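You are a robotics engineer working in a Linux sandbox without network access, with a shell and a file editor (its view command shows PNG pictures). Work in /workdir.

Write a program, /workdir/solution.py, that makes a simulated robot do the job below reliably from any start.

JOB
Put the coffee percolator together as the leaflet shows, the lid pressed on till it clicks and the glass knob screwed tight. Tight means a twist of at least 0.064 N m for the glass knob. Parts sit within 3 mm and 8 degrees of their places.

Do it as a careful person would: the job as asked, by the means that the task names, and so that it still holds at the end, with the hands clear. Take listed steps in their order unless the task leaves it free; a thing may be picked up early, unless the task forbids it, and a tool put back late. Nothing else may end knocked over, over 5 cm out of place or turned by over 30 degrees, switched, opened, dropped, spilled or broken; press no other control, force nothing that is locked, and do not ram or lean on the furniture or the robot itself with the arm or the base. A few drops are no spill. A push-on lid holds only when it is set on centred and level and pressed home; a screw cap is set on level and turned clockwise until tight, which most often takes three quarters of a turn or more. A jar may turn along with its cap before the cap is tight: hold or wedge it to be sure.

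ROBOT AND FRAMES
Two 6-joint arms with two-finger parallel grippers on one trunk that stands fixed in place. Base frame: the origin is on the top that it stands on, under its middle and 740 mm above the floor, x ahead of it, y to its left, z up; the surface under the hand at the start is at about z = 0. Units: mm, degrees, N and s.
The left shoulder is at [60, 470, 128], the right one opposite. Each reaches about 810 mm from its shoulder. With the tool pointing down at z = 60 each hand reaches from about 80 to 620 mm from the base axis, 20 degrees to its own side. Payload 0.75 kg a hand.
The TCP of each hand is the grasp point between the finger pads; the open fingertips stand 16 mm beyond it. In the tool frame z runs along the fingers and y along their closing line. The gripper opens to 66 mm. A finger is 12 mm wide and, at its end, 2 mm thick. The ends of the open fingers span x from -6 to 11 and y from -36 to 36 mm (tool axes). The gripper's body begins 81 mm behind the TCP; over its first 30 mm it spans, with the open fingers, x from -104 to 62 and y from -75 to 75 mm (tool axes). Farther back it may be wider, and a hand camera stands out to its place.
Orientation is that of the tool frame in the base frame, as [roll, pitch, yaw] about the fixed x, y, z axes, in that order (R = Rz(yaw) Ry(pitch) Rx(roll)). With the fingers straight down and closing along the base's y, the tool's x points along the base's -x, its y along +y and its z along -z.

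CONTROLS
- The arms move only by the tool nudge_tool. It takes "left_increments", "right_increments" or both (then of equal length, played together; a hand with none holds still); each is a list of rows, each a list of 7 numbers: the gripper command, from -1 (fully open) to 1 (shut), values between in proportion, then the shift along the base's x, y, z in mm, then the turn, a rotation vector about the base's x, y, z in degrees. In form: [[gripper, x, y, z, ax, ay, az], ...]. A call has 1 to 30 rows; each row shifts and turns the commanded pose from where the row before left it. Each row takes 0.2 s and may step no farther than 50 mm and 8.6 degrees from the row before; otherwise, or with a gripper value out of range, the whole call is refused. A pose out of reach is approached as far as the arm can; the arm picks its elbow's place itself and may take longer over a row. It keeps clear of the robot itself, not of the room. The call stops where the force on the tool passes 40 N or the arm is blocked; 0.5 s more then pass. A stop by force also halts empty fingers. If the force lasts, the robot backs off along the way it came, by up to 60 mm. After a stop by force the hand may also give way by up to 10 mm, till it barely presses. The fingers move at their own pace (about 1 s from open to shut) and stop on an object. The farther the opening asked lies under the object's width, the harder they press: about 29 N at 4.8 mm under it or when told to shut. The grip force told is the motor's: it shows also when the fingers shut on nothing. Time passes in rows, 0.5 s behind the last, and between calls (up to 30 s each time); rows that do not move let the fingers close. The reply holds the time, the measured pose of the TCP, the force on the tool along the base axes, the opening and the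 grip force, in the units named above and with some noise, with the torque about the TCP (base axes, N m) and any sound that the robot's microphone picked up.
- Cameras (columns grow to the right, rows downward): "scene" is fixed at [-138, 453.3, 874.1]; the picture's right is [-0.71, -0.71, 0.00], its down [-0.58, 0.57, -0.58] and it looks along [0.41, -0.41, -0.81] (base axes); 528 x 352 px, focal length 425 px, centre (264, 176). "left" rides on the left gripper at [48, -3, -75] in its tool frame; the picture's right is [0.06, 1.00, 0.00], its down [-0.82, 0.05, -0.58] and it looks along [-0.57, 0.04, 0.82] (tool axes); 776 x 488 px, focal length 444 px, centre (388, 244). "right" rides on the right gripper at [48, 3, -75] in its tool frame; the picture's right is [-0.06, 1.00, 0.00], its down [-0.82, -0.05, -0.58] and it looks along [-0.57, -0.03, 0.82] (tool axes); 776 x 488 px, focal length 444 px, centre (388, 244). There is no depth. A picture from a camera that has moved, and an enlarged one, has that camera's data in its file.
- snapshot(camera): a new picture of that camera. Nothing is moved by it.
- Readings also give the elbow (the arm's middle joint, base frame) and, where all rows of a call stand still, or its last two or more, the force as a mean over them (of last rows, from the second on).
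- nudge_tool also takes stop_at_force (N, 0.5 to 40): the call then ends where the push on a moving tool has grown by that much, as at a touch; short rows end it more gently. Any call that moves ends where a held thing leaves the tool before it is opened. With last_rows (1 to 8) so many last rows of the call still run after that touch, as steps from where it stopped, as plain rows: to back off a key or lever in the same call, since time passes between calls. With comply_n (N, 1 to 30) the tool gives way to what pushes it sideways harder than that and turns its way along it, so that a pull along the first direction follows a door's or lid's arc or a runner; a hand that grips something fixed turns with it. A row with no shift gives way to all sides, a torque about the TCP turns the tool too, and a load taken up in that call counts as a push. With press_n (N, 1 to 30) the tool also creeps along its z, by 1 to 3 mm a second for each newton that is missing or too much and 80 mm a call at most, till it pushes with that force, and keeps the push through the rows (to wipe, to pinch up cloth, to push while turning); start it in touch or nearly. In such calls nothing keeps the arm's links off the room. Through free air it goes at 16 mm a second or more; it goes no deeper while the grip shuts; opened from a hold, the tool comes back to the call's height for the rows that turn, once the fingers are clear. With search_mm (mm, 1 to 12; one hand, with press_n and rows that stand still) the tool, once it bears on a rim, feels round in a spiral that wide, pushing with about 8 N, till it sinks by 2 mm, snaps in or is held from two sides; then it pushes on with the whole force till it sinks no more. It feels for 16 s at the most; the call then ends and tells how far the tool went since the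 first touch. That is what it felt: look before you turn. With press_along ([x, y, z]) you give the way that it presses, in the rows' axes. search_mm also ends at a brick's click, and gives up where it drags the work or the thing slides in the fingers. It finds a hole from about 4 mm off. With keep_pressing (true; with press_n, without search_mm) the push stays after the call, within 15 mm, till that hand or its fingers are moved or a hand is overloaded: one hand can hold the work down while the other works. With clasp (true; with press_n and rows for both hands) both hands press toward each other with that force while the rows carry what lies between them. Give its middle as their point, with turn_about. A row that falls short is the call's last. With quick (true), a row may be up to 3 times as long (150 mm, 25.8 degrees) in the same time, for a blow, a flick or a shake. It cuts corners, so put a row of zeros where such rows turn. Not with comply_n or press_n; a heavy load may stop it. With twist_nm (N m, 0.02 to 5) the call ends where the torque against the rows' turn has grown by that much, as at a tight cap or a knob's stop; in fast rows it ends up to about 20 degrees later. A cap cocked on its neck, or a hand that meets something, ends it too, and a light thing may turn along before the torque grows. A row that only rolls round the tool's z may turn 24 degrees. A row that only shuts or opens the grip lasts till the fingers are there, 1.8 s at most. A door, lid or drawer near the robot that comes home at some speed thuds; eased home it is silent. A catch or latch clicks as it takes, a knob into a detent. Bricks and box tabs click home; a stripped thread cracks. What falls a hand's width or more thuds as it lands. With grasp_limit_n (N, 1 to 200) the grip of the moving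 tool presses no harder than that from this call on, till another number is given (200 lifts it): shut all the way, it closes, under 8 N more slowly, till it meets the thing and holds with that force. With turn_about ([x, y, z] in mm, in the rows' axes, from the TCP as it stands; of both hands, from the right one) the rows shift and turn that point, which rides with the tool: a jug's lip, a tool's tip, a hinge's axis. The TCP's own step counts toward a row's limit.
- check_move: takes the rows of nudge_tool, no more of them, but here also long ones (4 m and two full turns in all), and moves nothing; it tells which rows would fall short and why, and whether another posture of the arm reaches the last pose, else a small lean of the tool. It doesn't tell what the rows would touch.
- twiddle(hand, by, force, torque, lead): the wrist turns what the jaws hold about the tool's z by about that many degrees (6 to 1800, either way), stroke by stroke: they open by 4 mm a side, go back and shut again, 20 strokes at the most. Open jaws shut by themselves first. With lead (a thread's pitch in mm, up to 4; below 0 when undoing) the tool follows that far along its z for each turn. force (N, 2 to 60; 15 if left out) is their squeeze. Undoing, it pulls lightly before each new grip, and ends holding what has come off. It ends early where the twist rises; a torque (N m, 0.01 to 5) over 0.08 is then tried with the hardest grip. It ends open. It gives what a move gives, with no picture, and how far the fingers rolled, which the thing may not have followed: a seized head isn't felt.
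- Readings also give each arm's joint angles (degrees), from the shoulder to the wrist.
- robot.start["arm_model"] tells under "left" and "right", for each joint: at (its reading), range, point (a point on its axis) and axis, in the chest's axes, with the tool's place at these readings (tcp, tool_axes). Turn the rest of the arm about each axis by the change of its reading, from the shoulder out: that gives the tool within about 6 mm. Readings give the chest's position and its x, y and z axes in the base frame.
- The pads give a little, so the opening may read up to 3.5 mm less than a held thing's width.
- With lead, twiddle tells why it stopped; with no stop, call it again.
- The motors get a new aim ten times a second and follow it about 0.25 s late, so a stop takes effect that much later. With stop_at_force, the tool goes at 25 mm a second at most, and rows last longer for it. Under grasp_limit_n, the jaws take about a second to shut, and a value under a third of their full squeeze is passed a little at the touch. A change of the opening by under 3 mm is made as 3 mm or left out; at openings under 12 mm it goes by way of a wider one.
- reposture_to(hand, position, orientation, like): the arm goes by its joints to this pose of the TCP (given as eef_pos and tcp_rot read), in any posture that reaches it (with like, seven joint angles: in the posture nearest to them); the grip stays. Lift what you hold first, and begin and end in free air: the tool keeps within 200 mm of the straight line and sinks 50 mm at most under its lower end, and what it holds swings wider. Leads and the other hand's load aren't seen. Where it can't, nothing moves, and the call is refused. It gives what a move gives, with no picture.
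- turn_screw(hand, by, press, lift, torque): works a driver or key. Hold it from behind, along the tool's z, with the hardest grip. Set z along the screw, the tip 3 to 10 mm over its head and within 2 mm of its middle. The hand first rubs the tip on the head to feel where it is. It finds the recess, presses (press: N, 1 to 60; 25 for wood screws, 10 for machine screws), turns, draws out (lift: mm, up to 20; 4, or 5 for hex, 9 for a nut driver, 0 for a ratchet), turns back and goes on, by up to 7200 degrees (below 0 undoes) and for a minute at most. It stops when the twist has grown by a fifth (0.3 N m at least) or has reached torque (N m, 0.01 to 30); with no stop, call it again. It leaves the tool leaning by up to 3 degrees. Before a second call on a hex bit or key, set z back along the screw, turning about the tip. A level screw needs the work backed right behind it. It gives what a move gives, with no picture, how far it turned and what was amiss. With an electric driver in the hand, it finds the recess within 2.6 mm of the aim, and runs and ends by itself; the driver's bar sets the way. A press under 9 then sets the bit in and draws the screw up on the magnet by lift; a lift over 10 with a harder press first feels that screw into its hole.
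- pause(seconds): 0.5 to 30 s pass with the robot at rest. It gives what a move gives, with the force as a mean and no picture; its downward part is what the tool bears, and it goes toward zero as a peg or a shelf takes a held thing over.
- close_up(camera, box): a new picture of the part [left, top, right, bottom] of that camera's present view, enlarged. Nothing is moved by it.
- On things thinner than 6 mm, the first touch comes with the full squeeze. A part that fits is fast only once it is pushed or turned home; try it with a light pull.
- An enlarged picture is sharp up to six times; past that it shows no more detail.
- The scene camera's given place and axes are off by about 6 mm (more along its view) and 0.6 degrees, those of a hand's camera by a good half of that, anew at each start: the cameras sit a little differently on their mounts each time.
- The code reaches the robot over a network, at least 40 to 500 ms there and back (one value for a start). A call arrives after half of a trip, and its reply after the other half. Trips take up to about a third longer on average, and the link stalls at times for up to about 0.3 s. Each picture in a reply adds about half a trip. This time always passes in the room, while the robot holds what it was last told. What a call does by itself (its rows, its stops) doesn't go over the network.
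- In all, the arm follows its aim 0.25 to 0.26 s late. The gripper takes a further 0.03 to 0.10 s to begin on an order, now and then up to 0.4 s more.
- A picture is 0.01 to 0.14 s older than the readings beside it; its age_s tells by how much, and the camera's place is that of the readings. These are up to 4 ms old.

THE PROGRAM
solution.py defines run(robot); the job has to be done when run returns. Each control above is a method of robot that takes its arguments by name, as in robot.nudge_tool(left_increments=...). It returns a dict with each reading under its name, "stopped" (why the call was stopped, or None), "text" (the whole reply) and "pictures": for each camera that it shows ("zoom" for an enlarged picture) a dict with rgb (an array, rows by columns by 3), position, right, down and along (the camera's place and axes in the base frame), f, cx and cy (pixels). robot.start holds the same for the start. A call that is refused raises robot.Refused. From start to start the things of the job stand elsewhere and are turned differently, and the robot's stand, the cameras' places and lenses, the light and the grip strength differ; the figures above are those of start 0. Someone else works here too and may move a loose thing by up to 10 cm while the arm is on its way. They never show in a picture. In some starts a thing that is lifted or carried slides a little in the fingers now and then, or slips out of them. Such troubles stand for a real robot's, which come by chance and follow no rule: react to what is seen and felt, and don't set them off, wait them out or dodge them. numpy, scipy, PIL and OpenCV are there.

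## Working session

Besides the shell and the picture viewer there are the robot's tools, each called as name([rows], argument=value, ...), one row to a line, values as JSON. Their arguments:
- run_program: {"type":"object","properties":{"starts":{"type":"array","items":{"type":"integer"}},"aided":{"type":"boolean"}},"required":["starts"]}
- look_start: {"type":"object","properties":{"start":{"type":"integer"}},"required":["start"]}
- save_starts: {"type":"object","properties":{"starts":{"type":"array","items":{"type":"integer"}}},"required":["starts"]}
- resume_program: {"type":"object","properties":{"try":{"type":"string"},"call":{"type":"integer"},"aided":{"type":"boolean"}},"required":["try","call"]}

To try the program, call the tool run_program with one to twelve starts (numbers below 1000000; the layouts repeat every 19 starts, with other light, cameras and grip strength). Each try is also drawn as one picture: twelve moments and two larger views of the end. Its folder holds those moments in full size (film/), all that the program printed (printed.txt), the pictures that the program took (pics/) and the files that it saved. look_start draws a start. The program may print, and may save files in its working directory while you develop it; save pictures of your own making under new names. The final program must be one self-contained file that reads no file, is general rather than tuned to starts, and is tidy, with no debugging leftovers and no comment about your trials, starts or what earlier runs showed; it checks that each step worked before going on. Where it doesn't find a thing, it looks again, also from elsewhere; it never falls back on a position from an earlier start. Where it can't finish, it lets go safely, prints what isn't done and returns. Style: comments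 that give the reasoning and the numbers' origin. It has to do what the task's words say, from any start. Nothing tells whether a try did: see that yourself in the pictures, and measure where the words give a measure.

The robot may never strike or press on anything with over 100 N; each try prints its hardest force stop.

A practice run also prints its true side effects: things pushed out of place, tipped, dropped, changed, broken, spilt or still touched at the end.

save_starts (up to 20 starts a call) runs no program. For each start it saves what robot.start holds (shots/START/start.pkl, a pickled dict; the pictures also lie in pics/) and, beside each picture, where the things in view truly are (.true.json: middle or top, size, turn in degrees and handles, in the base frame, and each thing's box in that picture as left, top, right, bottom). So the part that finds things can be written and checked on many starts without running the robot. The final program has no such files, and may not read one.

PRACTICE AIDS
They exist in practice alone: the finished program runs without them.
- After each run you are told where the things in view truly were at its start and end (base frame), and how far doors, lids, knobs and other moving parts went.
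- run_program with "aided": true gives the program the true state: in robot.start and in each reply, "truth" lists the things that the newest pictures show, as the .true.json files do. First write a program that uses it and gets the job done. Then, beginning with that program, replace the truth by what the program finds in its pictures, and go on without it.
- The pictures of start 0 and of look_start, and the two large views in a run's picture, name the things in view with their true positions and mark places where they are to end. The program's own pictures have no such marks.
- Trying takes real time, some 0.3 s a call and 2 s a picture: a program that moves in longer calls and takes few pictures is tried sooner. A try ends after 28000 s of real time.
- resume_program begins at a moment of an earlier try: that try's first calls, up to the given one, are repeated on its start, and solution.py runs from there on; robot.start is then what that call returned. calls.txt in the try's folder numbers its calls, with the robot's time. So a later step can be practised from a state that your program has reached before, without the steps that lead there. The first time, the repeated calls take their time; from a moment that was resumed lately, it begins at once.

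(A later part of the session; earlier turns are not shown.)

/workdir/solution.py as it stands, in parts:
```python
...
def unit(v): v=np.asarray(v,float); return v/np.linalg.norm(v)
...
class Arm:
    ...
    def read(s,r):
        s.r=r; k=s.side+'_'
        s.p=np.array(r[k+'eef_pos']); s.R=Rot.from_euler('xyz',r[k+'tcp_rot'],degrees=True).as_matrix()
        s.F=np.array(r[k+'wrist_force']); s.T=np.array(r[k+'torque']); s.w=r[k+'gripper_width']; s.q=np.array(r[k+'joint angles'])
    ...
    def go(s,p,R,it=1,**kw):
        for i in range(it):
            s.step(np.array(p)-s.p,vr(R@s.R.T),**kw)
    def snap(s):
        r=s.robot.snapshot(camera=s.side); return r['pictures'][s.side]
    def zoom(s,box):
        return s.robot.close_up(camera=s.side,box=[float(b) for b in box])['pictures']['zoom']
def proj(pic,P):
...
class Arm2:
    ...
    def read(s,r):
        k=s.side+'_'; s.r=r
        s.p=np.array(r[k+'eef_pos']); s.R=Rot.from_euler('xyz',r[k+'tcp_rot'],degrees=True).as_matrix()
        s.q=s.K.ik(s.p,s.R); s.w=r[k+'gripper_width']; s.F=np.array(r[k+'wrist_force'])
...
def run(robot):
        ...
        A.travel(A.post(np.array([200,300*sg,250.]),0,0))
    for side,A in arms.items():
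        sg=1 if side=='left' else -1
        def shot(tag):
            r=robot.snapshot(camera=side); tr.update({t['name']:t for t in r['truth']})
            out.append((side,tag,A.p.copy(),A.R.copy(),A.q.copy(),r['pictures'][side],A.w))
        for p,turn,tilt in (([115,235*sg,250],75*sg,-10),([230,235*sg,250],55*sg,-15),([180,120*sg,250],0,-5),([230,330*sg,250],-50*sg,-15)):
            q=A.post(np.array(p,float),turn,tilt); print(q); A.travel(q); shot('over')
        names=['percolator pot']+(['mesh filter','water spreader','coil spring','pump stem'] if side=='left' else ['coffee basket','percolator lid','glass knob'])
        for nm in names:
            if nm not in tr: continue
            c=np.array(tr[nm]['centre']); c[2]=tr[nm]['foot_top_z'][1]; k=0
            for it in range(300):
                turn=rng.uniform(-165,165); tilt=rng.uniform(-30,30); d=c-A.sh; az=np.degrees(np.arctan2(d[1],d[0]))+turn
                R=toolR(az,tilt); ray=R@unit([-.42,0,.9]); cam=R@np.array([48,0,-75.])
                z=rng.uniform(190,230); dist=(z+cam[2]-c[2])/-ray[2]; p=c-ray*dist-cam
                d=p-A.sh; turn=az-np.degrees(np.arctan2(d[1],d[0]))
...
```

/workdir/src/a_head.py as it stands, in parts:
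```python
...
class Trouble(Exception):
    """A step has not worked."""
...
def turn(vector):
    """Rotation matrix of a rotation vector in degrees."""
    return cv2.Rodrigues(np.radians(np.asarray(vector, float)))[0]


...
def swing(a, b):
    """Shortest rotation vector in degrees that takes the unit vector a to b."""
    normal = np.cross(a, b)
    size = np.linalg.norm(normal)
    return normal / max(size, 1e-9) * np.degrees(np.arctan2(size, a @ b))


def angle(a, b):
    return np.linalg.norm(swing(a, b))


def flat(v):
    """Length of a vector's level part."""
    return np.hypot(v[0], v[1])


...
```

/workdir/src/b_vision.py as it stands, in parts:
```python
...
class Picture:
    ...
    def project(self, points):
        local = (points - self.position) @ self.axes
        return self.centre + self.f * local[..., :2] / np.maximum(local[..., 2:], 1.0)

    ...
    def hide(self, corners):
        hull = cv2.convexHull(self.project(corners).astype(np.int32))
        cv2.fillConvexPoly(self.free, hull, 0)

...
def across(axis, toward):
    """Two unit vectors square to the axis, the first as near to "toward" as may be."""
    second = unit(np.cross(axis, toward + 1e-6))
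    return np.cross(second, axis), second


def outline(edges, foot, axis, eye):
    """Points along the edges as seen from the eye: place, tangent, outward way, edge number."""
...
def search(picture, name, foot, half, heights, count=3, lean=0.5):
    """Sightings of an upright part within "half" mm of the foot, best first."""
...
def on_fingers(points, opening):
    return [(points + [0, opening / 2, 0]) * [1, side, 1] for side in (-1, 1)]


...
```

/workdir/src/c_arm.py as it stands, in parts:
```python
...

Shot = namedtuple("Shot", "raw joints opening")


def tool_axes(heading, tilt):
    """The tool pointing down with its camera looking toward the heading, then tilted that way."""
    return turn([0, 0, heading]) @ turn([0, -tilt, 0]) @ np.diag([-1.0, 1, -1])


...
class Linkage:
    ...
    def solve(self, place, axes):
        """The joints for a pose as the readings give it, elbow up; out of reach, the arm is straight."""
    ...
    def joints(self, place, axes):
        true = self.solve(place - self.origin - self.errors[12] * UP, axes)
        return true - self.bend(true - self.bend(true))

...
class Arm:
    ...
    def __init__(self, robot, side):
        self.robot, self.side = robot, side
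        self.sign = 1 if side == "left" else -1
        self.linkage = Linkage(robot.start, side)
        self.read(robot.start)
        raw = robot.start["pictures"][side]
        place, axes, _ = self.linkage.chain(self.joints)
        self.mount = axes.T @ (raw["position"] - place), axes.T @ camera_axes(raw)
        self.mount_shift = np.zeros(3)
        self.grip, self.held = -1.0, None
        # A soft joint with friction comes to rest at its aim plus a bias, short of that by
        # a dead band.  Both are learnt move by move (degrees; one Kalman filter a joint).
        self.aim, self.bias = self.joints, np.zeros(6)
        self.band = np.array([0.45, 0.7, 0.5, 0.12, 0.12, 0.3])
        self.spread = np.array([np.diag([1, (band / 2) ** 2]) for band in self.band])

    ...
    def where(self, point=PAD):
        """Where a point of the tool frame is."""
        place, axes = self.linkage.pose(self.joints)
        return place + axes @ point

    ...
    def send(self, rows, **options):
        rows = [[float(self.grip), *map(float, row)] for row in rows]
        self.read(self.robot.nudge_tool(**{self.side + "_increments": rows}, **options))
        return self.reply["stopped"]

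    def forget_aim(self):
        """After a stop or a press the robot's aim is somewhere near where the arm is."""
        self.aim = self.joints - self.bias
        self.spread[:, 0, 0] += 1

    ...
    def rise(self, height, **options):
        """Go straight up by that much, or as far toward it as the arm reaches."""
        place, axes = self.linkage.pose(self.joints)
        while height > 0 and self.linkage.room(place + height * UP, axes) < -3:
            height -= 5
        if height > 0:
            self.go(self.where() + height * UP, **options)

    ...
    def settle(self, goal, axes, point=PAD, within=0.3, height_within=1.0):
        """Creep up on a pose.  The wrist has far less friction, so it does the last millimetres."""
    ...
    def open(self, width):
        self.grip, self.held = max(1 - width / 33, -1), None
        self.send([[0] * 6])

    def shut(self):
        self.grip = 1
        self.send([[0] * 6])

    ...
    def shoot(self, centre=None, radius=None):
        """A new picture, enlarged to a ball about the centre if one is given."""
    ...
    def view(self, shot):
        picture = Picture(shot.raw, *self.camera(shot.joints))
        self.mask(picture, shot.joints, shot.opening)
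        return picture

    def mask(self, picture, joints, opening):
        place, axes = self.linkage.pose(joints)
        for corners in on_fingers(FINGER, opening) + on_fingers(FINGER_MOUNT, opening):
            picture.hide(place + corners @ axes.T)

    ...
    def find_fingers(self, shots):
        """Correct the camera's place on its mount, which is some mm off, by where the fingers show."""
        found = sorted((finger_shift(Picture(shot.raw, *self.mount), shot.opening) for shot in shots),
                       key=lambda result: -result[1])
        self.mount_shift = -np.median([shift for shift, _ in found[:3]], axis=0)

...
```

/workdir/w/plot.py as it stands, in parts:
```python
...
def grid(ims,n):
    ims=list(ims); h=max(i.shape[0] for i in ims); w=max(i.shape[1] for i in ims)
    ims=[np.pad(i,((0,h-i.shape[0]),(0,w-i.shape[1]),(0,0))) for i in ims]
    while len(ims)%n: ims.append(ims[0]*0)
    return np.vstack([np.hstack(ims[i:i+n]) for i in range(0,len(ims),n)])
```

```bash
cd /workdir; cat > src/d_job.py <<'E'


# ---------------------------------------------------------------------------
# The job.
# ---------------------------------------------------------------------------

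TRAY = 5.0   # height of the trays' floors
RIM = 135.0  # height of the pot
TIP = 140.0  # height of the stem's tip once it stands in the pot

# radius, height: the part's size.  hold, width: how high over its foot it is gripped,
# and how wide it is there.  tilt: the tool's, leaning away from the shoulder for reach
# with the camera on the upper side, from where it looks down on the part.
# entry: the height of its foot at which it meets what it goes on or into.
# release: the height at which it is let go; the fingers fit 30 mm into the pot, and
# what is threaded on the stem slides the rest.  seat: the height at which it ends.
Part = namedtuple("Part", "radius height hold width tilt entry release seat")
PARTS = {
    "stem": Part(25, 135, 118, 8, -30, 10, 5.5, 5),
    "spring": Part(7.5, 16, 9.5, 15, -20, TIP, 102, 55),
    "basket": Part(44, 42, 33, 14, -20, TIP, 78, 71),
    "filter": Part(38.5, 16, 10.5, 22, -20, 112, 101, 74),
    "spreader": Part(47, 19, 15.3, 18, -20, TIP, 111, 108),
    "lid": Part(58, 32, 25, 36, -10, RIM, 129, 127.5),
    "knob": Part(18, 32, 18.5, 32, 0, 159, 156, 153),
}
LARGE = ["pot", "lid", "spreader", "basket", "filter"]
RADIUS = {"pot": 55, **{name: part.radius for name, part in PARTS.items()}}

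# Survey poses of the left arm (mirrored for the right): x, y, how far the camera is turned
# from looking outward, tilt.  They cover its half of the table and work every wrist joint.
SURVEY = [(115, 235, 75, -10), (230, 235, 55, -15), (240, 190, 160, -20), (230, 330, -50, -15),
          (180, 130, 0, -5), (220, 200, 0, 15)]

# The outside of the gripper's body, as the task gives it, and of the wrist behind it.
BODY = np.array([[x, y, z] for x in (-104, -50, 0, 62) for y in (-75, 0, 75) for z in (-81, -111)]
                + [[x, y, -200] for x in (-45, 45) for y in (-45, 45)])


def ring(centre, radius, axis=UP):
    u, v = across(axis, np.array([1.0, 0, 0]))
    around = np.linspace(0, 2 * np.pi, 24, endpoint=False)[:, None]
    return centre + radius * (np.cos(around) * u + np.sin(around) * v)


def good(sighting, match=0.6):
    return sighting.match >= match and sighting.seen >= 0.3


class Job:
    def __init__(self, robot):
        self.robot = robot
        self.arms = [Arm(robot, "left"), Arm(robot, "right")]
        self.lying = {}          # where the parts stand that are not in yet
        self.pot = None          # the middle of the pot's foot
        self.tip = np.zeros(3)   # the stem's tip off the pot's axis
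        self.done = []

    def other(self, arm):
        return self.arms[arm is self.arms[0]]

    # -- finding things

    def take_station(self, arm, station):
        x, y, aside, tilt = station
        place = np.array([x, y * arm.sign, 240.0])
        arm.go(place, tool_axes(arm.linkage.outward(place) + aside * arm.sign, tilt), pace=35)

    def tour(self, arm):
        shots = []
        for station in SURVEY:
            self.take_station(arm, station)
            shots.append(arm.shoot())
        return shots

    @staticmethod
    def sweep(arm, picture, name, heights, count, lean):
        """Search one picture over the arm's half of the table, or for the pot over its middle."""
        middle = np.array([240.0, 0 if name == "pot" else 240 * arm.sign, 0])
        return search(picture, name, middle, 200, heights, count, lean)

    def learn_arm(self, arm, shots):
        """Calibrate the arm on the large parts; until then they seem up to 25 mm and 6 degrees off."""
        arm.find_fingers(shots)
        seen = []
        for shot in shots:
            picture, kept = arm.view(shot), {}
            found = [(name, sighting) for name in LARGE
                     for sighting in self.sweep(arm, picture, name, range(-20, 31, 10), 2, 5)]
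            for name, sighting in sorted(found, key=lambda pair: -pair[1].match):
                # One thing in the picture is one part: the one that it matches best.
                ray = unit(sighting.foot + SHAPES[name][0].z * UP - picture.position)
                if good(sighting, 0.72) and name not in kept and all(angle(ray, r) > 6 for r in kept.values()):
                    kept[name] = ray
                    seen.append((name, shot, sighting))
        if len(seen) < 5:
            raise Trouble(f"the {arm.side} camera sees too few parts")
        misses = arm.calibrate(seen)
        arm.calibrate([one for one, miss in zip(seen, misses) if miss < max(5, 2 * np.median(misses))])

    def votes(self, name, tours):
        """The places where a part shows, the one that most pictures agree on first."""
        heights = [0] if name == "pot" else [TRAY / 2]
        taken = {key: thing.foot for key, thing in self.lying.items() if key != name}
        if name != "pot":
            taken["pot"] = self.pot
        found = [s for arm, shots in tours for shot in shots
                 for s in self.sweep(arm, arm.view(shot), name, heights, 2 if name in LARGE else 5, 0.5)
                 if good(s, 0.5) and abs(s.foot[2] - heights[0]) < 7
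                 and all(flat(s.foot - foot) > RADIUS[key] for key, foot in taken.items())]
        places = []
        while found:
            groups = [[t for t in found if flat(t.foot - s.foot) < 8] for s in found]
            group = max(groups, key=lambda members: sum(t.match ** 3 for t in members))
            places.append(Sighting(np.median([t.foot for t in group], axis=0), UP,
                                   sum(t.match ** 3 for t in group), len(group)))
            found = [s for s in found if flat(s.foot - places[-1].foot) > 15]
        return places

    def survey(self):
        self.take_station(self.arms[1], SURVEY[0])
        tours = [(arm, self.tour(arm)) for arm in self.arms]
        pots = []
        for arm, shots in tours:
            self.learn_arm(arm, shots)
            pots += self.votes("pot", [(arm, shots)])[:1]
        if len(pots) < 2:
            raise Trouble("the pot is not to be seen")
        # Both arms are to mean the same place by the same numbers, at least near the pot.
        self.pot = (pots[0].foot + pots[1].foot) / 2 * LEVEL
        for arm, pot in zip(self.arms, pots):
            arm.linkage.origin += (self.pot - pot.foot) * LEVEL
        for name in sorted(PARTS, key=lambda key: -RADIUS[key]):
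            places = self.votes(name, tours)
            if places:
                self.lying[name] = places[0]

    # -- choosing poses

    def clearance(self, arm, place, axes, opening, but=None):
        """The least gap between the hand at this pose and what stands about, in mm."""
        fingers = np.concatenate(on_fingers(FINGER[:5], opening))
        points = place + np.r_[BODY, fingers] @ axes.T
        # Each as an upright cylinder: the arm's base, the camera's pole, the parts.
        things = [(arm.linkage.shoulder, 75, 190), (arm.linkage.shoulder, 115, 25), (np.zeros(3), 45, 400)]
        things += [(thing.foot, RADIUS[name], thing.foot[2] + PARTS[name].height)
                   for name, thing in self.lying.items() if name != but]
        if but != "pot":
            # Handle and spout reach 101 mm from the pot's axis, whichever way they point.
            things += [(self.pot, 101, RIM), (self.pot, 58, 160)]
        gaps = [np.maximum(np.hypot(*(points - centre)[:, :2].T) - radius, points[:, 2] - top).min()
                for centre, radius, top in things]
        # The leaflet stands at least 70 mm behind the parts and leans back by one in two.
        return min(*gaps, (self.front + 70 + 0.5 * points[:, 2] - points[:, 0]).min())

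    def best_axes(self, arm, tilt, places, point, opening, but, axis=UP, avoid=()):
        """The way to turn the tilted tool that reaches all the places and keeps most clear."""
        def worth(axes):
            tcps = [place - axes @ point for place in places]
            room = min(arm.linkage.room(tcp, axes) for tcp in tcps)
            gap = min(self.clearance(arm, tcp, axes, opening, but) for tcp in tcps)
            tried = any(abs(axes[:, 1] @ old[:, 1]) > 0.8 for old in avoid)
            return (min(gap, 30) + 0.5 * min(room, 12) - 1000 * (room < 0) - 15 * tried
                    - 0.05 * abs(arm.linkage.joints(tcps[0], axes)[3]))

        options = [turn(swing(UP, axis)) @ tool_axes(arm.linkage.outward(places[0]) + aside, tilt)
                   for aside in range(-165, 166, 15)]
        axes = max(options, key=worth)
        return axes if worth(axes) > -500 else None

    def watch_pose(self, arm, target, slant, distance, tilt, asides):
        """Put the camera at a distance from the target, "slant" degrees off the vertical toward the shoulder."""
        outward = arm.linkage.outward(target)
        eye = target + turn([0, 0, outward]) @ turn([0, -slant, 0]) @ UP * distance
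        axes = max((tool_axes(outward + aside, tilt) for aside in asides),
                   key=lambda a: arm.linkage.room(eye - a @ arm.mount[0], a))
        arm.go(eye + axes @ (PAD - arm.mount[0]), axes)

    def stand_by(self, arm):
        """Wait on the arm's own side, looking at the pot's mouth between the open fingers."""
        self.watch_pose(arm, self.pot + RIM * UP, 55, 300, 18, [0])

    # -- single steps

    def sight(self, arm, name, guess, reach, rise=2.0, lean=0.5):
        """Measure a part in an enlarged picture; None if it is not within reach of the guess."""
        part = PARTS[name]
        picture = arm.look(guess.foot + part.height / 2 * guess.axis,
                           max(part.radius, 0.35 * part.height) + reach + 4)
        found = [fit(picture, SHAPES[name], guess.foot, guess.axis, min(4.0, 0.3 * part.radius), lean, rise)]
        found += search(picture, name, guess.foot, reach, [0], 2, lean)
        best = max(found, key=lambda s: s.match * min(s.seen, 0.3))
        return best if good(best) else None

    def sight_pot(self, arm):
        """Bring the pot's place up to date; returns its rim's middle as this camera has it."""
        for radius, half in ((68, 10), (200, 130), (68, 10)):
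            picture = arm.look(self.pot + RIM * UP, radius)
            found = search(picture, "pot", self.pot, half, [-3, 3], 2, 1.0)
            if found and good(found[0]):
                rim = found[0].foot + RIM * found[0].axis
                if half == 10:
                    return picture, rim
                self.pot = rim * LEVEL
        raise Trouble("the pot is not to be seen")

    def pick(self, arm, name, tried):
        part, thing = PARTS[name], self.lying[name]
        opening = part.width + (14 if name == "spring" else 26)
        high = max(160 - part.hold, 65)

        def plan():
            grip = thing.foot + part.hold * thing.axis
            axes = self.best_axes(arm, part.tilt, [grip, grip + high * UP], PAD, opening, name, thing.axis, tried)
            if axes is None:
                raise Trouble(f"the {name} is out of reach")
            return grip, axes

        grip, axes = plan()
        tried.append(axes)
        arm.open(66)
        arm.go(grip + high * UP, axes)
        for gap, reach in ((high, 15), (part.height - part.hold + 25, 6), (0, 4)):
            if gap < high:
                if gap == 0:
                    arm.open(opening)
                arm.go(grip + gap * UP, axes, pace=12)
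                if gap == 0:
                    arm.settle(grip, axes, within=0.7)
            thing = self.sight(arm, name, thing, reach, 3.0, 5.0 if name == "knob" else 0.7)
            if thing is None:
                raise Trouble(f"the {name} is not where it was")
            self.lying[name] = thing
            grip = thing.foot + part.hold * thing.axis
        arm.settle(grip, axes, within=0.6, height_within=0.8)
        place, axes = arm.linkage.pose(arm.joints)
        arm.shut()
        if not part.width - 4.5 < arm.opening < part.width + 1.5:
            raise Trouble(f"the grip on the {name} is {arm.opening} mm wide")
        arm.held = (axes.T @ (thing.foot - place)) * [1, 0, 1], axes.T @ thing.axis
        del self.lying[name]
        arm.rise(high)
        self.check_hold(arm, name)

    @staticmethod
    def holding(arm):
        foot, axis = arm.held
        return Sighting(arm.where(foot), arm.axes @ axis, 0, 0)

    def check_hold(self, arm, name):
        seen = self.sight(arm, name, self.holding(arm), 5, 2.0, 2.0)
        if seen is None:
            raise Trouble(f"the {name} is not seen in the hand")
        place, axes = arm.linkage.pose(arm.joints)
        arm.held = axes.T @ (seen.foot - place), axes.T @ seen.axis

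    def drift(self, arm, name, rim):
        """By how much the held part truly lies off where the arm has it, reckoned from the pot."""
        part, watcher = PARTS[name], self.other(arm)
        self.check_hold(arm, name)
        held = self.holding(arm)
        middle = self.pot + RIM * UP
        # Each estimate is sharp across its line of sight and vague along it.
        total, weights = np.zeros(3), np.eye(3) / 2.0 ** 2
        for camera in (arm, watcher):
            picture = camera.look(middle + 10 * UP, 70)
            if camera is arm:
                seen, free = held, picture.free.copy()
                for edge in SHAPES[name]:
                    picture.hide(ring(held.foot + edge.z * held.axis, edge.r + 1.5, held.axis))
                pot = fit(picture, SHAPES["pot"], self.pot, UP, 6, 0.3, 3)
                if not good(pot):
                    continue
                origin = pot.foot + RIM * pot.axis
            else:
                arm.mask(picture, arm.joints, arm.opening)
                origin = rim
                seen = fit(picture, SHAPES[name], held.foot + rim - middle, held.axis, 6, 1.0, 4)
                if name == "stem" or not good(seen, 0.5):
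                    continue
            ray = seen.foot - picture.position
            along = 0.1 * np.linalg.norm(ray) / part.radius + 0.3
            weight = np.eye(3) / 0.2 ** 2 + np.outer(unit(ray), unit(ray)) * (along ** -2 - 0.2 ** -2)
            self.note(name, camera.side, seen.foot - origin + middle - held.foot, angle(seen.axis, held.axis))
            total += weight @ (seen.foot - origin + middle - held.foot)
            weights += weight
        return np.linalg.solve(weights, total)

    def note(self, *what):
        pass

    def put(self, arm, name):
        part, watcher = PARTS[name], self.other(arm)
        self.stand_by(watcher)
        _, rim = self.sight_pot(watcher)
        if flat(rim - self.pot) > 3:
            self.pot = rim * LEVEL
        line = self.pot + self.tip * (name in ("spring", "basket", "filter", "spreader"))
        over = max(part.entry, TIP if name != "stem" else RIM) + 14
        foot, axis = arm.held
        tilt = -np.degrees(np.arctan2(axis[0], -axis[2]))
        for slack in (0, 4, 8):
            axes = self.best_axes(arm, tilt - slack, [line + over * UP, line + part.release * UP],
                                  foot, part.width, "pot")
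            if axes is not None:
                break
        else:
            raise Trouble("the pot is out of reach")
        here = arm.where(foot)
        arm.go(here * LEVEL + (over + 6) * UP, turn([0, 0, arm.linkage.outward(here) - arm.linkage.outward(line)]) @ axes, foot)
        arm.go(line + (over + 6) * UP, axes, foot)

        drift = np.zeros(3)
        heights = [over, part.entry + 5]
        for height in heights:
            for _ in range(5):
                if not slack:
                    axes = turn(swing(axes @ arm.held[1], UP)) @ axes
                arm.settle(line + height * UP - drift, axes, arm.held[0])
                drift = self.drift(arm, name, rim)
                miss = arm.where(arm.held[0]) + drift - line - height * UP
                self.note(name, "miss", miss, "drift", drift)
                if flat(miss) < (0.45 if height == heights[-1] else 2.5) and miss[2] < 2.5:
                    break
        foot = arm.held[0]
        depth = max(part.entry - 8, part.release)
        arm.edge(line + depth * UP - drift, foot, [1, 3, 4], rows=6)
        self.note(name, "entered", arm.where(foot) + drift - line - depth * UP, arm.reply[arm.side + "_wrist_force"])
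        if depth > part.release:
            arm.go(line + part.release * UP - drift, axes, foot, pace=6)
            self.note(name, "down", arm.where(foot) + drift - line - part.release * UP, arm.reply[arm.side + "_wrist_force"])
        if name == "lid":
            arm.send([[0] * 6] * 10, press_n=28, press_along=[0, 0, -1])
            arm.forget_aim()
            self.note(arm.reply["text"])
        if name == "knob":
            arm.read(self.robot.twiddle(hand=arm.side, by=720, torque=0.12, lead=2))
            arm.forget_aim()
            self.note(arm.reply["text"])
        arm.open(part.width + 9)
        arm.rise(max(175 - arm.where()[2], 35), pace=12)
        arm.open(66)

    def inspect(self, arm, name):
        """Look into the pot from above: how the part lies off its seat, or None if it is not there."""
        part = PARTS[name]
        top = max(RIM, part.seat + part.height)
        self.watch_pose(arm, self.pot + top * UP, 18, 140, -35, [-165, 165, -150, 150])
        if name in ("lid", "knob"):
            picture, rim = arm.look(self.pot + RIM * UP, 68), self.pot + RIM * UP
        else:
            picture, rim = self.sight_pot(arm)
            tip = fit(picture, [Edge(1.9, 0, LIGHT), Edge(3, 0, -LIGHT)], rim + (TIP - RIM) * UP + self.tip, UP, 2.5, 0.1, 0.1)
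            self.note("tip", tip.foot - rim, tip.match)
            if good(tip):
                self.tip = (tip.foot - rim) * LEVEL
        seat = rim + (part.seat - RIM) * UP
        seen = self.sight(arm, name, Sighting(seat, UP, 0, 0), 5, 5.0, 2.0)
        self.note(name, "seated", seen and (seen.foot - seat, angle(seen.axis, UP), seen.match))

    def run(self):
        self.survey()
        self.front = max(thing.foot[0] for thing in self.lying.values())
        for arm in self.arms:
            self.stand_by(arm)
        for name in PARTS:
            arm = self.arms[int(self.lying[name].foot[1] < self.pot[1])]
            self.pick(arm, name, [])
            self.put(arm, name)
            self.inspect(arm, name)
            self.stand_by(arm)


def run(robot):
    try:
        Job(robot).run()
    except Trouble as trouble:
        print("Not done:", trouble)
E
cat > src/z_dev.py <<'E'


# ---- development layer
import time, pickle, traceback
np.set_printoptions(precision=2, suppress=True, linewidth=170)
DEV = dict(n=0, log=open("log.txt", "w"), tiles=[], truth={}, robot=None, recs=[])
def dlog(*a):
    print(*a, file=DEV["log"]); DEV["log"].flush()
Job.note = lambda self, *a: dlog("   ", *a)
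_fit = fit
def fit(picture, edges, *a, **k):
    s = _fit(picture, edges, *a, **k)
    if hasattr(picture, "fits"): picture.fits.append((edges, s))
    return s
def flush():
    for n, pic, tag in DEV["tiles"]:
        d = pic.rgb.astype("u1").copy()
        cs, _ = cv2.findContours(pic.free, cv2.RETR_LIST, cv2.CHAIN_APPROX_SIMPLE); cv2.drawContours(d, cs, -1, (255, 0, 255), 1)
        best = {}
        for e, s in pic.fits:
            if id(e) not in best or s.match * min(s.seen, .3) > best[id(e)][1].match * min(best[id(e)][1].seen, .3): best[id(e)] = (e, s)
        txt = tag
        for e, s in best.values():
            txt += " %.2f/%.2f" % (s.match, s.seen)
            for p in pic.project(outline(e, s.foot, s.axis, pic.position)[0]):
                if abs(p).max() < 5000: cv2.circle(d, (int((p[0] - .5) * 16), int((p[1] - .5) * 16)), 22, (255, 0, 0), -1, cv2.LINE_AA, 4)
        cv2.putText(d, "%d %s" % (n, txt), (5, 22), 0, .7, (0, 255, 0), 2)
        cv2.imwrite("d%03d.jpg" % n, d[..., ::-1], [1, 85]); dlog("      pic", n, txt)
    DEV["tiles"] = []
_look = Arm.look
def look(self, *a, **k):
    flush(); shot = self.shoot(*a, **k); pic = self.view(shot); pic.fits = []; DEV["n"] += 1
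    DEV["tiles"].append((DEV["n"], pic, self.side[0] + " " + DEV.get("tag", "")))
    DEV["recs"].append(dict(n=DEV["n"], tag=DEV.get("tag", ""), side=self.side, call=DEV["robot"].calls, pos=pic.position, axes=pic.axes, f=pic.f, c=pic.centre,
                            pose=self.linkage.pose(shot.joints), w=shot.opening, fits=pic.fits, held=self.held))
    return pic
Arm.look = look
def wrap_step(cls, nm):
    f = getattr(cls, nm)
    def g(self, *a, **k):
        flush(); names = [x for x in a if isinstance(x, str)]; old = DEV.get("tag", ""); DEV["tag"] = nm + " " + " ".join(names)
        dlog("==", DEV["tag"], "call", DEV["robot"].calls, "t", self.arms[0].reply["clock"], self.arms[1].reply["clock"], "cpu %.0f" % time.process_time())
        try: return f(self, *a, **k)
        except Trouble as t:
            flush(); dlog("!! ", DEV["tag"], t); raise
        finally: flush(); DEV["tag"] = old
    setattr(cls, nm, g)
for nm in ("survey", "pick", "put", "inspect", "press_lid", "screw", "refind", "let_go"):
    if hasattr(Job, nm): wrap_step(Job, nm)
_cal = Arm.calibrate
def calibrate(self, seen):
    m = _cal(self, seen); dlog("cal", self.side, len(seen), "".join(n[0] for n, _, _ in seen), np.round(m, 1), self.linkage.errors, self.mount_shift); return m
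Arm.calibrate = calibrate
_votes = Job.votes
def votes(self, name, *a, **k):
    v = _votes(self, name, *a, **k); dlog("votes", name, [(np.round(s.foot).tolist(), round(float(s.match), 2), s.seen) for s in v[:3]]); return v
Job.votes = votes
_sight = Job.sight
def sight(self, arm, name, guess, *a, **k):
    s = _sight(self, arm, name, guess, *a, **k)
    dlog("    sight", name, s and (s.foot, s.foot - guess.foot, np.degrees(s.axis[:2]), round(float(s.match), 2)), "pad", arm.where(), "w", arm.opening); return s
Job.sight = sight
class Proxy:
    def __init__(s, r): s.r = r; s.start = r.start; s.Refused = r.Refused; s.calls = 0
    def __getattr__(s, k):
        def f(**kw):
            s.calls += 1; r = getattr(s.r, k)(**kw)
            extra = [l for l in r["text"].split("\n") if not l.startswith(("left", "right", "clock", "chest")) and k not in ("snapshot", "close_up") and l.strip()]
            if extra or r.get("stopped"): dlog("  >>", s.calls, k, r.get("stopped"), " | ".join(extra)[:300])
            return r
        return f
_run = run
def run(robot):
    DEV["robot"] = Proxy(robot)
    try: _run(DEV["robot"])
    except Exception: dlog(traceback.format_exc()); print(traceback.format_exc()[-400:])
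    finally:
        flush(); dlog("end cpu %.0f" % time.process_time())
        for r in DEV["recs"]: r["fits"] = [([tuple(x) for x in e], tuple(s)) for e, s in r["fits"]]
        pickle.dump(DEV["recs"], open("recs.pkl", "wb"))
E
cat > w/mk.sh <<'E'
#!/bin/bash
cd /workdir
if [ "$1" = final ]; then cat src/[a-y]_*.py > solution.py; else cat src/[a-z]_*.py > solution.py; fi
python3 -m py_compile solution.py && wc -l solution.py; rm -rf __pycache__
E
cat > w/m.py <<'E'
import sys,cv2,glob; sys.path.insert(0,'/workdir/w')
from plot import grid
d=glob.glob('/workdir/runs/'+sys.argv[1])[0]; ns=[]
for a in sys.argv[2:]:
    ns+=list(range(int(a.split('-')[0]),int(a.split('-')[-1])+1))
ims=[cv2.imread(f'{d}/d{n:03d}.jpg') for n in ns]; ims=[i for i in ims if i is not None]
c=2 if len(ims)<=4 else 3 if len(ims)<=12 else 4
cv2.imwrite('/workdir/w/a.png',grid([cv2.resize(i,None,fx=2/c,fy=2/c,interpolation=cv2.INTER_AREA) for i in ims],c))
E
chmod +x w/mk.sh; w/mk.sh
```

```text
1070 solution.py
```

run_program(starts=[3])

```text
start 3: the program ran to its end; ended at 56 s after 27 calls; force stops 0; side effects: none; picture: runs/008_start3/film.png
truly, at the start (base frame, mm): percolator pot middle [189.0, 12.0, 68.0], turned 23.0 degrees; pump stem middle [278.0, 207.0, 73.0], turned -90.0 degrees; coil spring middle [132.0, 195.0, 13.0], turned 25.0 degrees; coffee basket middle [98.0, -175.0, 26.0], turned -94.0 degrees; mesh filter middle [115.0, 267.0, 13.0], turned 171.0 degrees; water spreader middle [228.0, 295.0, 15.0], turned -90.0 degrees; percolator lid middle [228.0, -180.0, 21.0], turned -80.0 degrees; glass knob middle [154.0, -333.0, 16.0], turned 143.0 degrees; percolator leaflet middle [465.0, 143.0, 133.0], turned -87.0 degrees; pump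 tray middle [193.0, 257.0, 7.0], turned -90.0 degrees; basket tray middle [169.0, -212.0, 6.0], turned -94.0 degrees
truly, at the end (base frame, mm): percolator pot middle [189.0, 12.0, 68.0], turned 23.0 degrees; pump stem middle [278.0, 207.0, 73.0], turned -90.0 degrees; coil spring middle [132.0, 195.0, 13.0], turned 25.0 degrees; coffee basket middle [98.0, -175.0, 26.0], turned -94.0 degrees; mesh filter middle [115.0, 267.0, 13.0], turned 171.0 degrees; water spreader middle [228.0, 295.0, 15.0], turned -90.0 degrees; percolator lid middle [228.0, -180.0, 21.0], turned -80.0 degrees; glass knob middle [154.0, -333.0, 16.0], turned 143.0 degrees; pump tray middle [193.0, 257.0, 7.0], turned -90.0 degrees; basket tray middle [169.0, -212.0, 6.0], turned -94.0 degrees; percolator leaflet middle [465.0, 143.0, 133.0], turned -87.0 degrees
Not done: the pot is not to be seen
```

```bash
cd /workdir; cat runs/008_start3/log.txt; wc -l src/*; ls runs/008_start3/pics | head -40
```

```text
== survey  call 0 t 0.0 0.0 cpu 0
cal left 9 fssfsfspp [ 0.8  0.6  1.1  1.5  0.6  0.8  1.1 10.8  6.4] [ 0.31  0.51 -3.54 -0.01 -0.38  0.09 -0.87 -0.38 -0.73 -0.04  0.25 -0.01  0.05] [2.37 1.76 0.82]
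cal left 7 fssfsfs [0.7 0.5 1.1 1.4 0.6 0.9 1.2] [ 0.66  0.98 -7.04 -0.   -0.69 -0.35 -1.42 -0.17 -0.58 -0.08  0.68 -0.02  0.03] [2.37 1.76 0.82]
votes pot [([151.0, -3.0, 3.0], 0.41, 1), ([163.0, -17.0, 1.0], 0.26, 1)]
cal right 6 bllllp [1.7 0.9 0.9 0.5 0.9 0.7] [ 0.43  0.   -3.8  -2.89  0.07  0.26 -0.23  0.23 -0.08  0.23  0.05  0.   -0.28] [-3.52  2.04  2.11]
cal right 6 bllllp [1.7 0.9 1.  0.7 1.1 0.8] [ 0.95 -0.09 -7.58 -5.73  0.34  0.43 -0.4   0.33 -0.21  0.38  0.06  0.01 -0.4 ] [-3.52  2.04  2.11]
votes pot []
!!  survey  the pot is not to be seen
end cpu 18
   54 src/a_head.py
  248 src/b_vision.py
  310 src/c_arm.py
  378 src/d_job.py
   80 src/z_dev.py
 1070 total
000_left.json
000_left.png
000_right.json
000_right.png
000_scene.json
000_scene.png
004_left.json
004_left.png
006_left.json
006_left.png
009_left.json
009_left.png
013_left.json
013_left.png
016_left.json
016_left.png
018_left.json
018_left.png
020_right.json
020_right.png
023_right.json
023_right.png
026_right.json
026_right.png
030_right.json
030_right.png
033_right.json
033_right.png
035_right.json
035_right.png
```

```bash
cd /workdir; cat > w/pm.py <<'E'
import sys,cv2,glob; sys.path.insert(0,'/workdir/w')
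from plot import grid
d=glob.glob('/workdir/runs/'+sys.argv[1])[0]
fs=sorted(f for f in glob.glob(d+'/pics/*.png') if '/000_' not in f)[int(sys.argv[2]):int(sys.argv[3])]
ims=[cv2.imread(f) for f in fs]; c=2 if len(ims)<=4 else 3 if len(ims)<=12 else 4
cv2.imwrite('/workdir/w/a.png',grid([cv2.resize(i,None,fx=2/c,fy=2/c,interpolation=cv2.INTER_AREA) for i in ims],c))
E
python3 w/pm.py 008_start3 0 12
```

```text
(no output)
```

View /workdir/w/a.png

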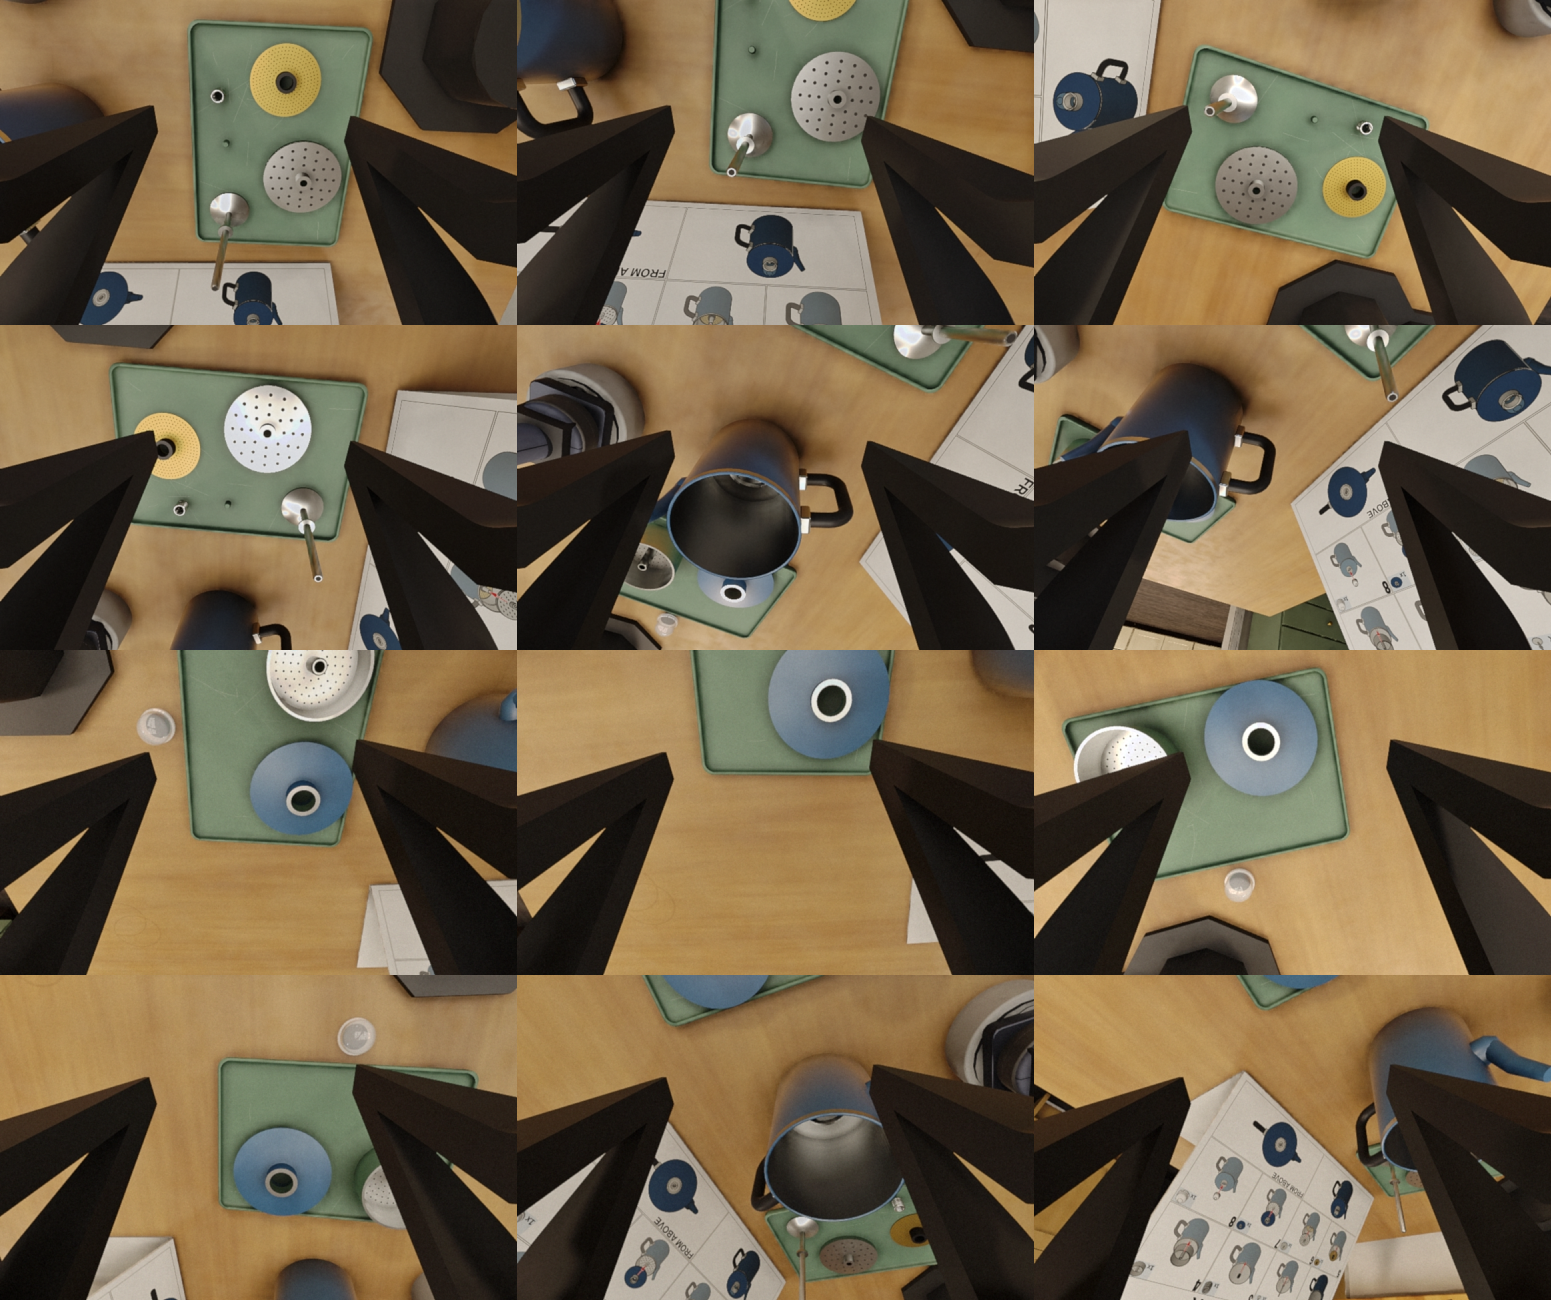

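```bash
cd /workdir; python3 - <<'E'
s=open('src/c_arm.py').read()
s=s[:s.index('    def calibrate(self, seen):')]+'''    def remember(self, name, shot, sighting):
        """Keep a sighting of a part at rest, in the camera's own frame, to calibrate on."""
        place, axes = self.camera(shot.joints)
        ring_height = SHAPES[name][0].z
        self.seen.append(Fix(name, shot.joints, axes.T @ (sighting.foot + ring_height * sighting.axis - place),
                             axes.T @ sighting.axis, ring_height + (0 if name == "pot" else TRAY),
                             sighting.match * sighting.seen ** 2))

    def calibrate(self):
        """Find the linkage's errors: a part stands upright, at a known height, and in one place."""
        def misses(errors, fixes):
            self.linkage.errors = errors
            rows = []
            for fix in fixes:
                place, axes = self.camera(fix.joints)
                rows.append([*(place + axes @ fix.point - fix.height * UP), *np.degrees(axes @ fix.axis)[:2] / 0.6])
            rows, names = np.array(rows), np.array([fix.name for fix in fixes])
            weights = np.array([fix.weight for fix in fixes])
            for name in set(names):
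                rows[names == name, :2] -= np.average(rows[names == name, :2], 0, weights[names == name])
            return rows * weights[:, None]

        def solve(fixes):
            return least_squares(lambda e: np.r_[misses(e, fixes).ravel(), e / self.linkage.DOUBT],
                                 self.linkage.errors, loss="soft_l1", max_nfev=30).x

        # The worst sighting is left out while it misses by over 4 mm: a mistake, or a thing moved.
        fixes = list(self.seen)
        while True:
            if len(fixes) < 3:
                raise Trouble(f"the {self.side} camera sees too few parts")
            sizes = np.linalg.norm(misses(solve(fixes), fixes), axis=1)
            if sizes.max() < 4:
                return sizes
            del fixes[sizes.argmax()]
'''
s=s.replace('''Shot = namedtuple("Shot", "raw joints opening")
''','''TRAY = 5.0  # height of the trays' floors

Shot = namedtuple("Shot", "raw joints opening")
Fix = namedtuple("Fix", "name joints point axis height weight")
''')
s=s.replace('''        self.mount_shift = np.zeros(3)
''','''        self.mount_shift, self.seen = np.zeros(3), []
''')
open('src/c_arm.py','w').write(s)
s=open('src/d_job.py').read()
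s=s.replace('''TRAY = 5.0   # height of the trays' floors
''','')
s=s.replace('''SURVEY = [(115, 235, 75, -10), (230, 235, 55, -15), (240, 190, 160, -20), (230, 330, -50, -15),
          (180, 130, 0, -5), (220, 200, 0, 15)]
''','''SURVEY = [(115, 235, 75, -12), (230, 260, 55, -15), (240, 200, 160, -20), (210, 320, -50, -15),
          (170, 100, -5, -10), (270, 100, -20, -10)]
# Views of the pot's mouth: degrees off the vertical toward the shoulder, distance, the tool's
# tilt, and the camera's turns to choose from.  The second is from above, the last from afar.
SIDEWAYS, ABOVE, AFAR = (35, 210, 0, [-15, 15]), (18, 150, -35, [-165, 165, -150, 150]), (55, 300, 18, [0])
''')
a=s.index('    def learn_arm'); b=s.index('    def votes')
s=s[:a]+'''    def learn_arm(self, arm, shots):
        """Calibrate the arm on the large parts; until then they seem up to 25 mm and 6 degrees off."""
        arm.find_fingers(shots)
        for shot in shots:
            picture, kept = arm.view(shot), {}
            found = [(name, sighting) for name in LARGE
                     for sighting in self.sweep(arm, picture, name, range(-20, 31, 10), 2, 5)]
            for name, sighting in sorted(found, key=lambda pair: -pair[1].match):
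                # One thing in the picture is one part: the one that it matches best.
                ray = unit(sighting.foot + SHAPES[name][0].z * sighting.axis - picture.position)
                if good(sighting, 0.72) and name not in kept and all(angle(ray, r) > 6 for r in kept.values()):
                    kept[name] = ray
                    arm.remember(name, shot, sighting)
        arm.calibrate()
        pots = self.votes("pot", [(arm, shots)], range(-15, 16, 10), 3)
        if not pots:
            raise Trouble("the pot is not to be seen")
        # It is at the pot that the arm has to be most exact.
        for view in (ABOVE, SIDEWAYS, AFAR):
            self.watch(arm, pots[0].foot * LEVEL + RIM * UP, view)
            shots.append(arm.shoot(pots[0].foot * LEVEL + RIM * UP, 85))
            for sighting in search(arm.view(shots[-1]), "pot", pots[0].foot * LEVEL, 30, range(-15, 16, 6), 2, 3)[:1]:
                if good(sighting):
                    arm.remember("pot", shots[-1], sighting)
        arm.calibrate()
        return self.votes("pot", [(arm, shots[-3:])], [0])[0].foot

'''+s[b:]
a=s.index('    def votes'); b=s.index('    # -- choosing')
s=s[:a]+'''    def votes(self, name, tours, heights, lean=0.5):
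        """The places where a part shows, the one that most pictures agree on first."""
        taken = {} if name == "pot" else {"pot": self.pot, **{key: s.foot for key, s in self.lying.items()}}
        found = [upright(name, s) for arm, shots in tours for shot in shots
                 for s in self.sweep(arm, arm.view(shot), name, heights, 2 if name in LARGE else 5, lean)]
        found = [s for s in found if good(s, 0.5) and min(heights) - 7 < s.foot[2] < max(heights) + 7
                 and all(key == name or flat(s.foot - foot) > RADIUS[key] for key, foot in taken.items())]
        places = []
        while found:
            groups = [[t for t in found if flat(t.foot - s.foot) < 8] for s in found]
            group = max(groups, key=lambda members: sum(t.match ** 3 for t in members))
            places.append(Sighting(np.median([t.foot for t in group], axis=0), UP,
                                   sum(t.match ** 3 for t in group), len(group)))
            found = [s for s in found if flat(s.foot - places[-1].foot) > 15]
        return places

    def survey(self):
        self.take_station(self.arms[1], SURVEY[0])
        tours, pots = [], []
        for arm in self.arms:
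            shots = self.tour(arm)
            tours.append((arm, list(shots)))
            pots.append(self.learn_arm(arm, shots))
        # Both arms are to mean the same place by the same numbers, at least near the pot.
        self.pot = (pots[0] + pots[1]) / 2 * LEVEL
        for arm, pot in zip(self.arms, pots):
            arm.linkage.origin += (self.pot - pot) * LEVEL
        for name in sorted(PARTS, key=lambda key: -RADIUS[key]):
            places = self.votes(name, tours, [TRAY / 2])
            if places:
                self.lying[name] = places[0]

'''+s[b:]
s=s.replace('''    def watch_pose(self, arm, target, slant, distance, tilt, asides):
        """Put the camera at a distance from the target, "slant" degrees off the vertical toward the shoulder."""
''','''    @staticmethod
    def watch(arm, target, view):
        slant, distance, tilt, asides = view
''')
s=s.replace("self.watch_pose(arm, self.pot + RIM * UP, 55, 300, 18, [0])","self.watch(arm, self.pot + RIM * UP, AFAR)")
s=s.replace("self.watch_pose(arm, self.pot + top * UP, 18, 140, -35, [-165, 165, -150, 150])","self.watch(arm, self.pot + top * UP, ABOVE)")
s=s.replace('''class Job:
''','''def upright(name, sighting):
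    """The sighting stood on end about its main circle, which is what is measured best."""
    return sighting._replace(foot=sighting.foot + SHAPES[name][0].z * (sighting.axis - UP), axis=UP)


class Job:
''')
s=s.replace('''        for arm in self.arms:
            self.stand_by(arm)
        for name in PARTS:''','''        for name in PARTS:''')
open('src/d_job.py','w').write(s)
s=open('src/z_dev.py').read()
s=s.replace('''def calibrate(self, seen):
    m = _cal(self, seen); dlog("cal", self.side, len(seen), "".join(n[0] for n, _, _ in seen),''','''def calibrate(self):
    m = _cal(self); dlog("cal", self.side, len(self.seen), len(m), "".join(f.name[0] for f in self.seen),''')
open('src/z_dev.py','w').write(s)
E
w/mk.sh
```

```text
1091 solution.py
```

run_program(starts=[3])

```text
start 3: the program ran to its end; ended at 170 s after 77 calls; force stops 0; side effects: perc stem is still touched; picture: runs/009_start3/film.png
truly, at the start (base frame, mm): percolator pot middle [189.0, 12.0, 68.0], turned 23.0 degrees; pump stem middle [278.0, 207.0, 73.0], turned -90.0 degrees; coil spring middle [132.0, 195.0, 13.0], turned 25.0 degrees; coffee basket middle [98.0, -175.0, 26.0], turned -94.0 degrees; mesh filter middle [115.0, 267.0, 13.0], turned 171.0 degrees; water spreader middle [228.0, 295.0, 15.0], turned -90.0 degrees; percolator lid middle [228.0, -180.0, 21.0], turned -80.0 degrees; glass knob middle [154.0, -333.0, 16.0], turned 143.0 degrees; percolator leaflet middle [465.0, 143.0, 133.0], turned -87.0 degrees; pump tray middle [193.0, 257.0, 7.0], turned -90.0 degrees; basket tray middle [169.0, -212.0, 6.0], turned -94.0 degrees
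truly, at the end (base frame, mm): percolator pot middle [189.0, 12.0, 68.0], turned 23.0 degrees; pump stem middle [182.0, 10.0, 218.0], turned -116.0 degrees; coil spring middle [132.0, 195.0, 13.0], turned 25.0 degrees; coffee basket middle [98.0, -175.0, 26.0], turned -94.0 degrees; mesh filter middle [115.0, 267.0, 13.0], turned 171.0 degrees; water spreader middle [228.0, 295.0, 15.0], turned -90.0 degrees; percolator lid middle [228.0, -180.0, 21.0], turned -80.0 degrees; glass knob middle [154.0, -333.0, 16.0], turned 143.0 degrees; basket tray middle [169.0, -212.0, 6.0], turned -94.0 degrees; percolator leaflet middle [465.0, 143.0, 133.0], turned -87.0 degrees; pump tray middle [193.0, 257.0, 7.0], turned -90.0 degrees
^^^^^^^^^^^^^^^^^^^^^
  File "solution.py", line 1078, in f
    s.calls += 1; r = getattr(s.r, k)(**kw)
                      ~~~~~~~~~~~~~~~^^^^^^
           ~~~~~~~~~~~~^^
Refused: row 1 steps farther than a row can; nothing moved
```

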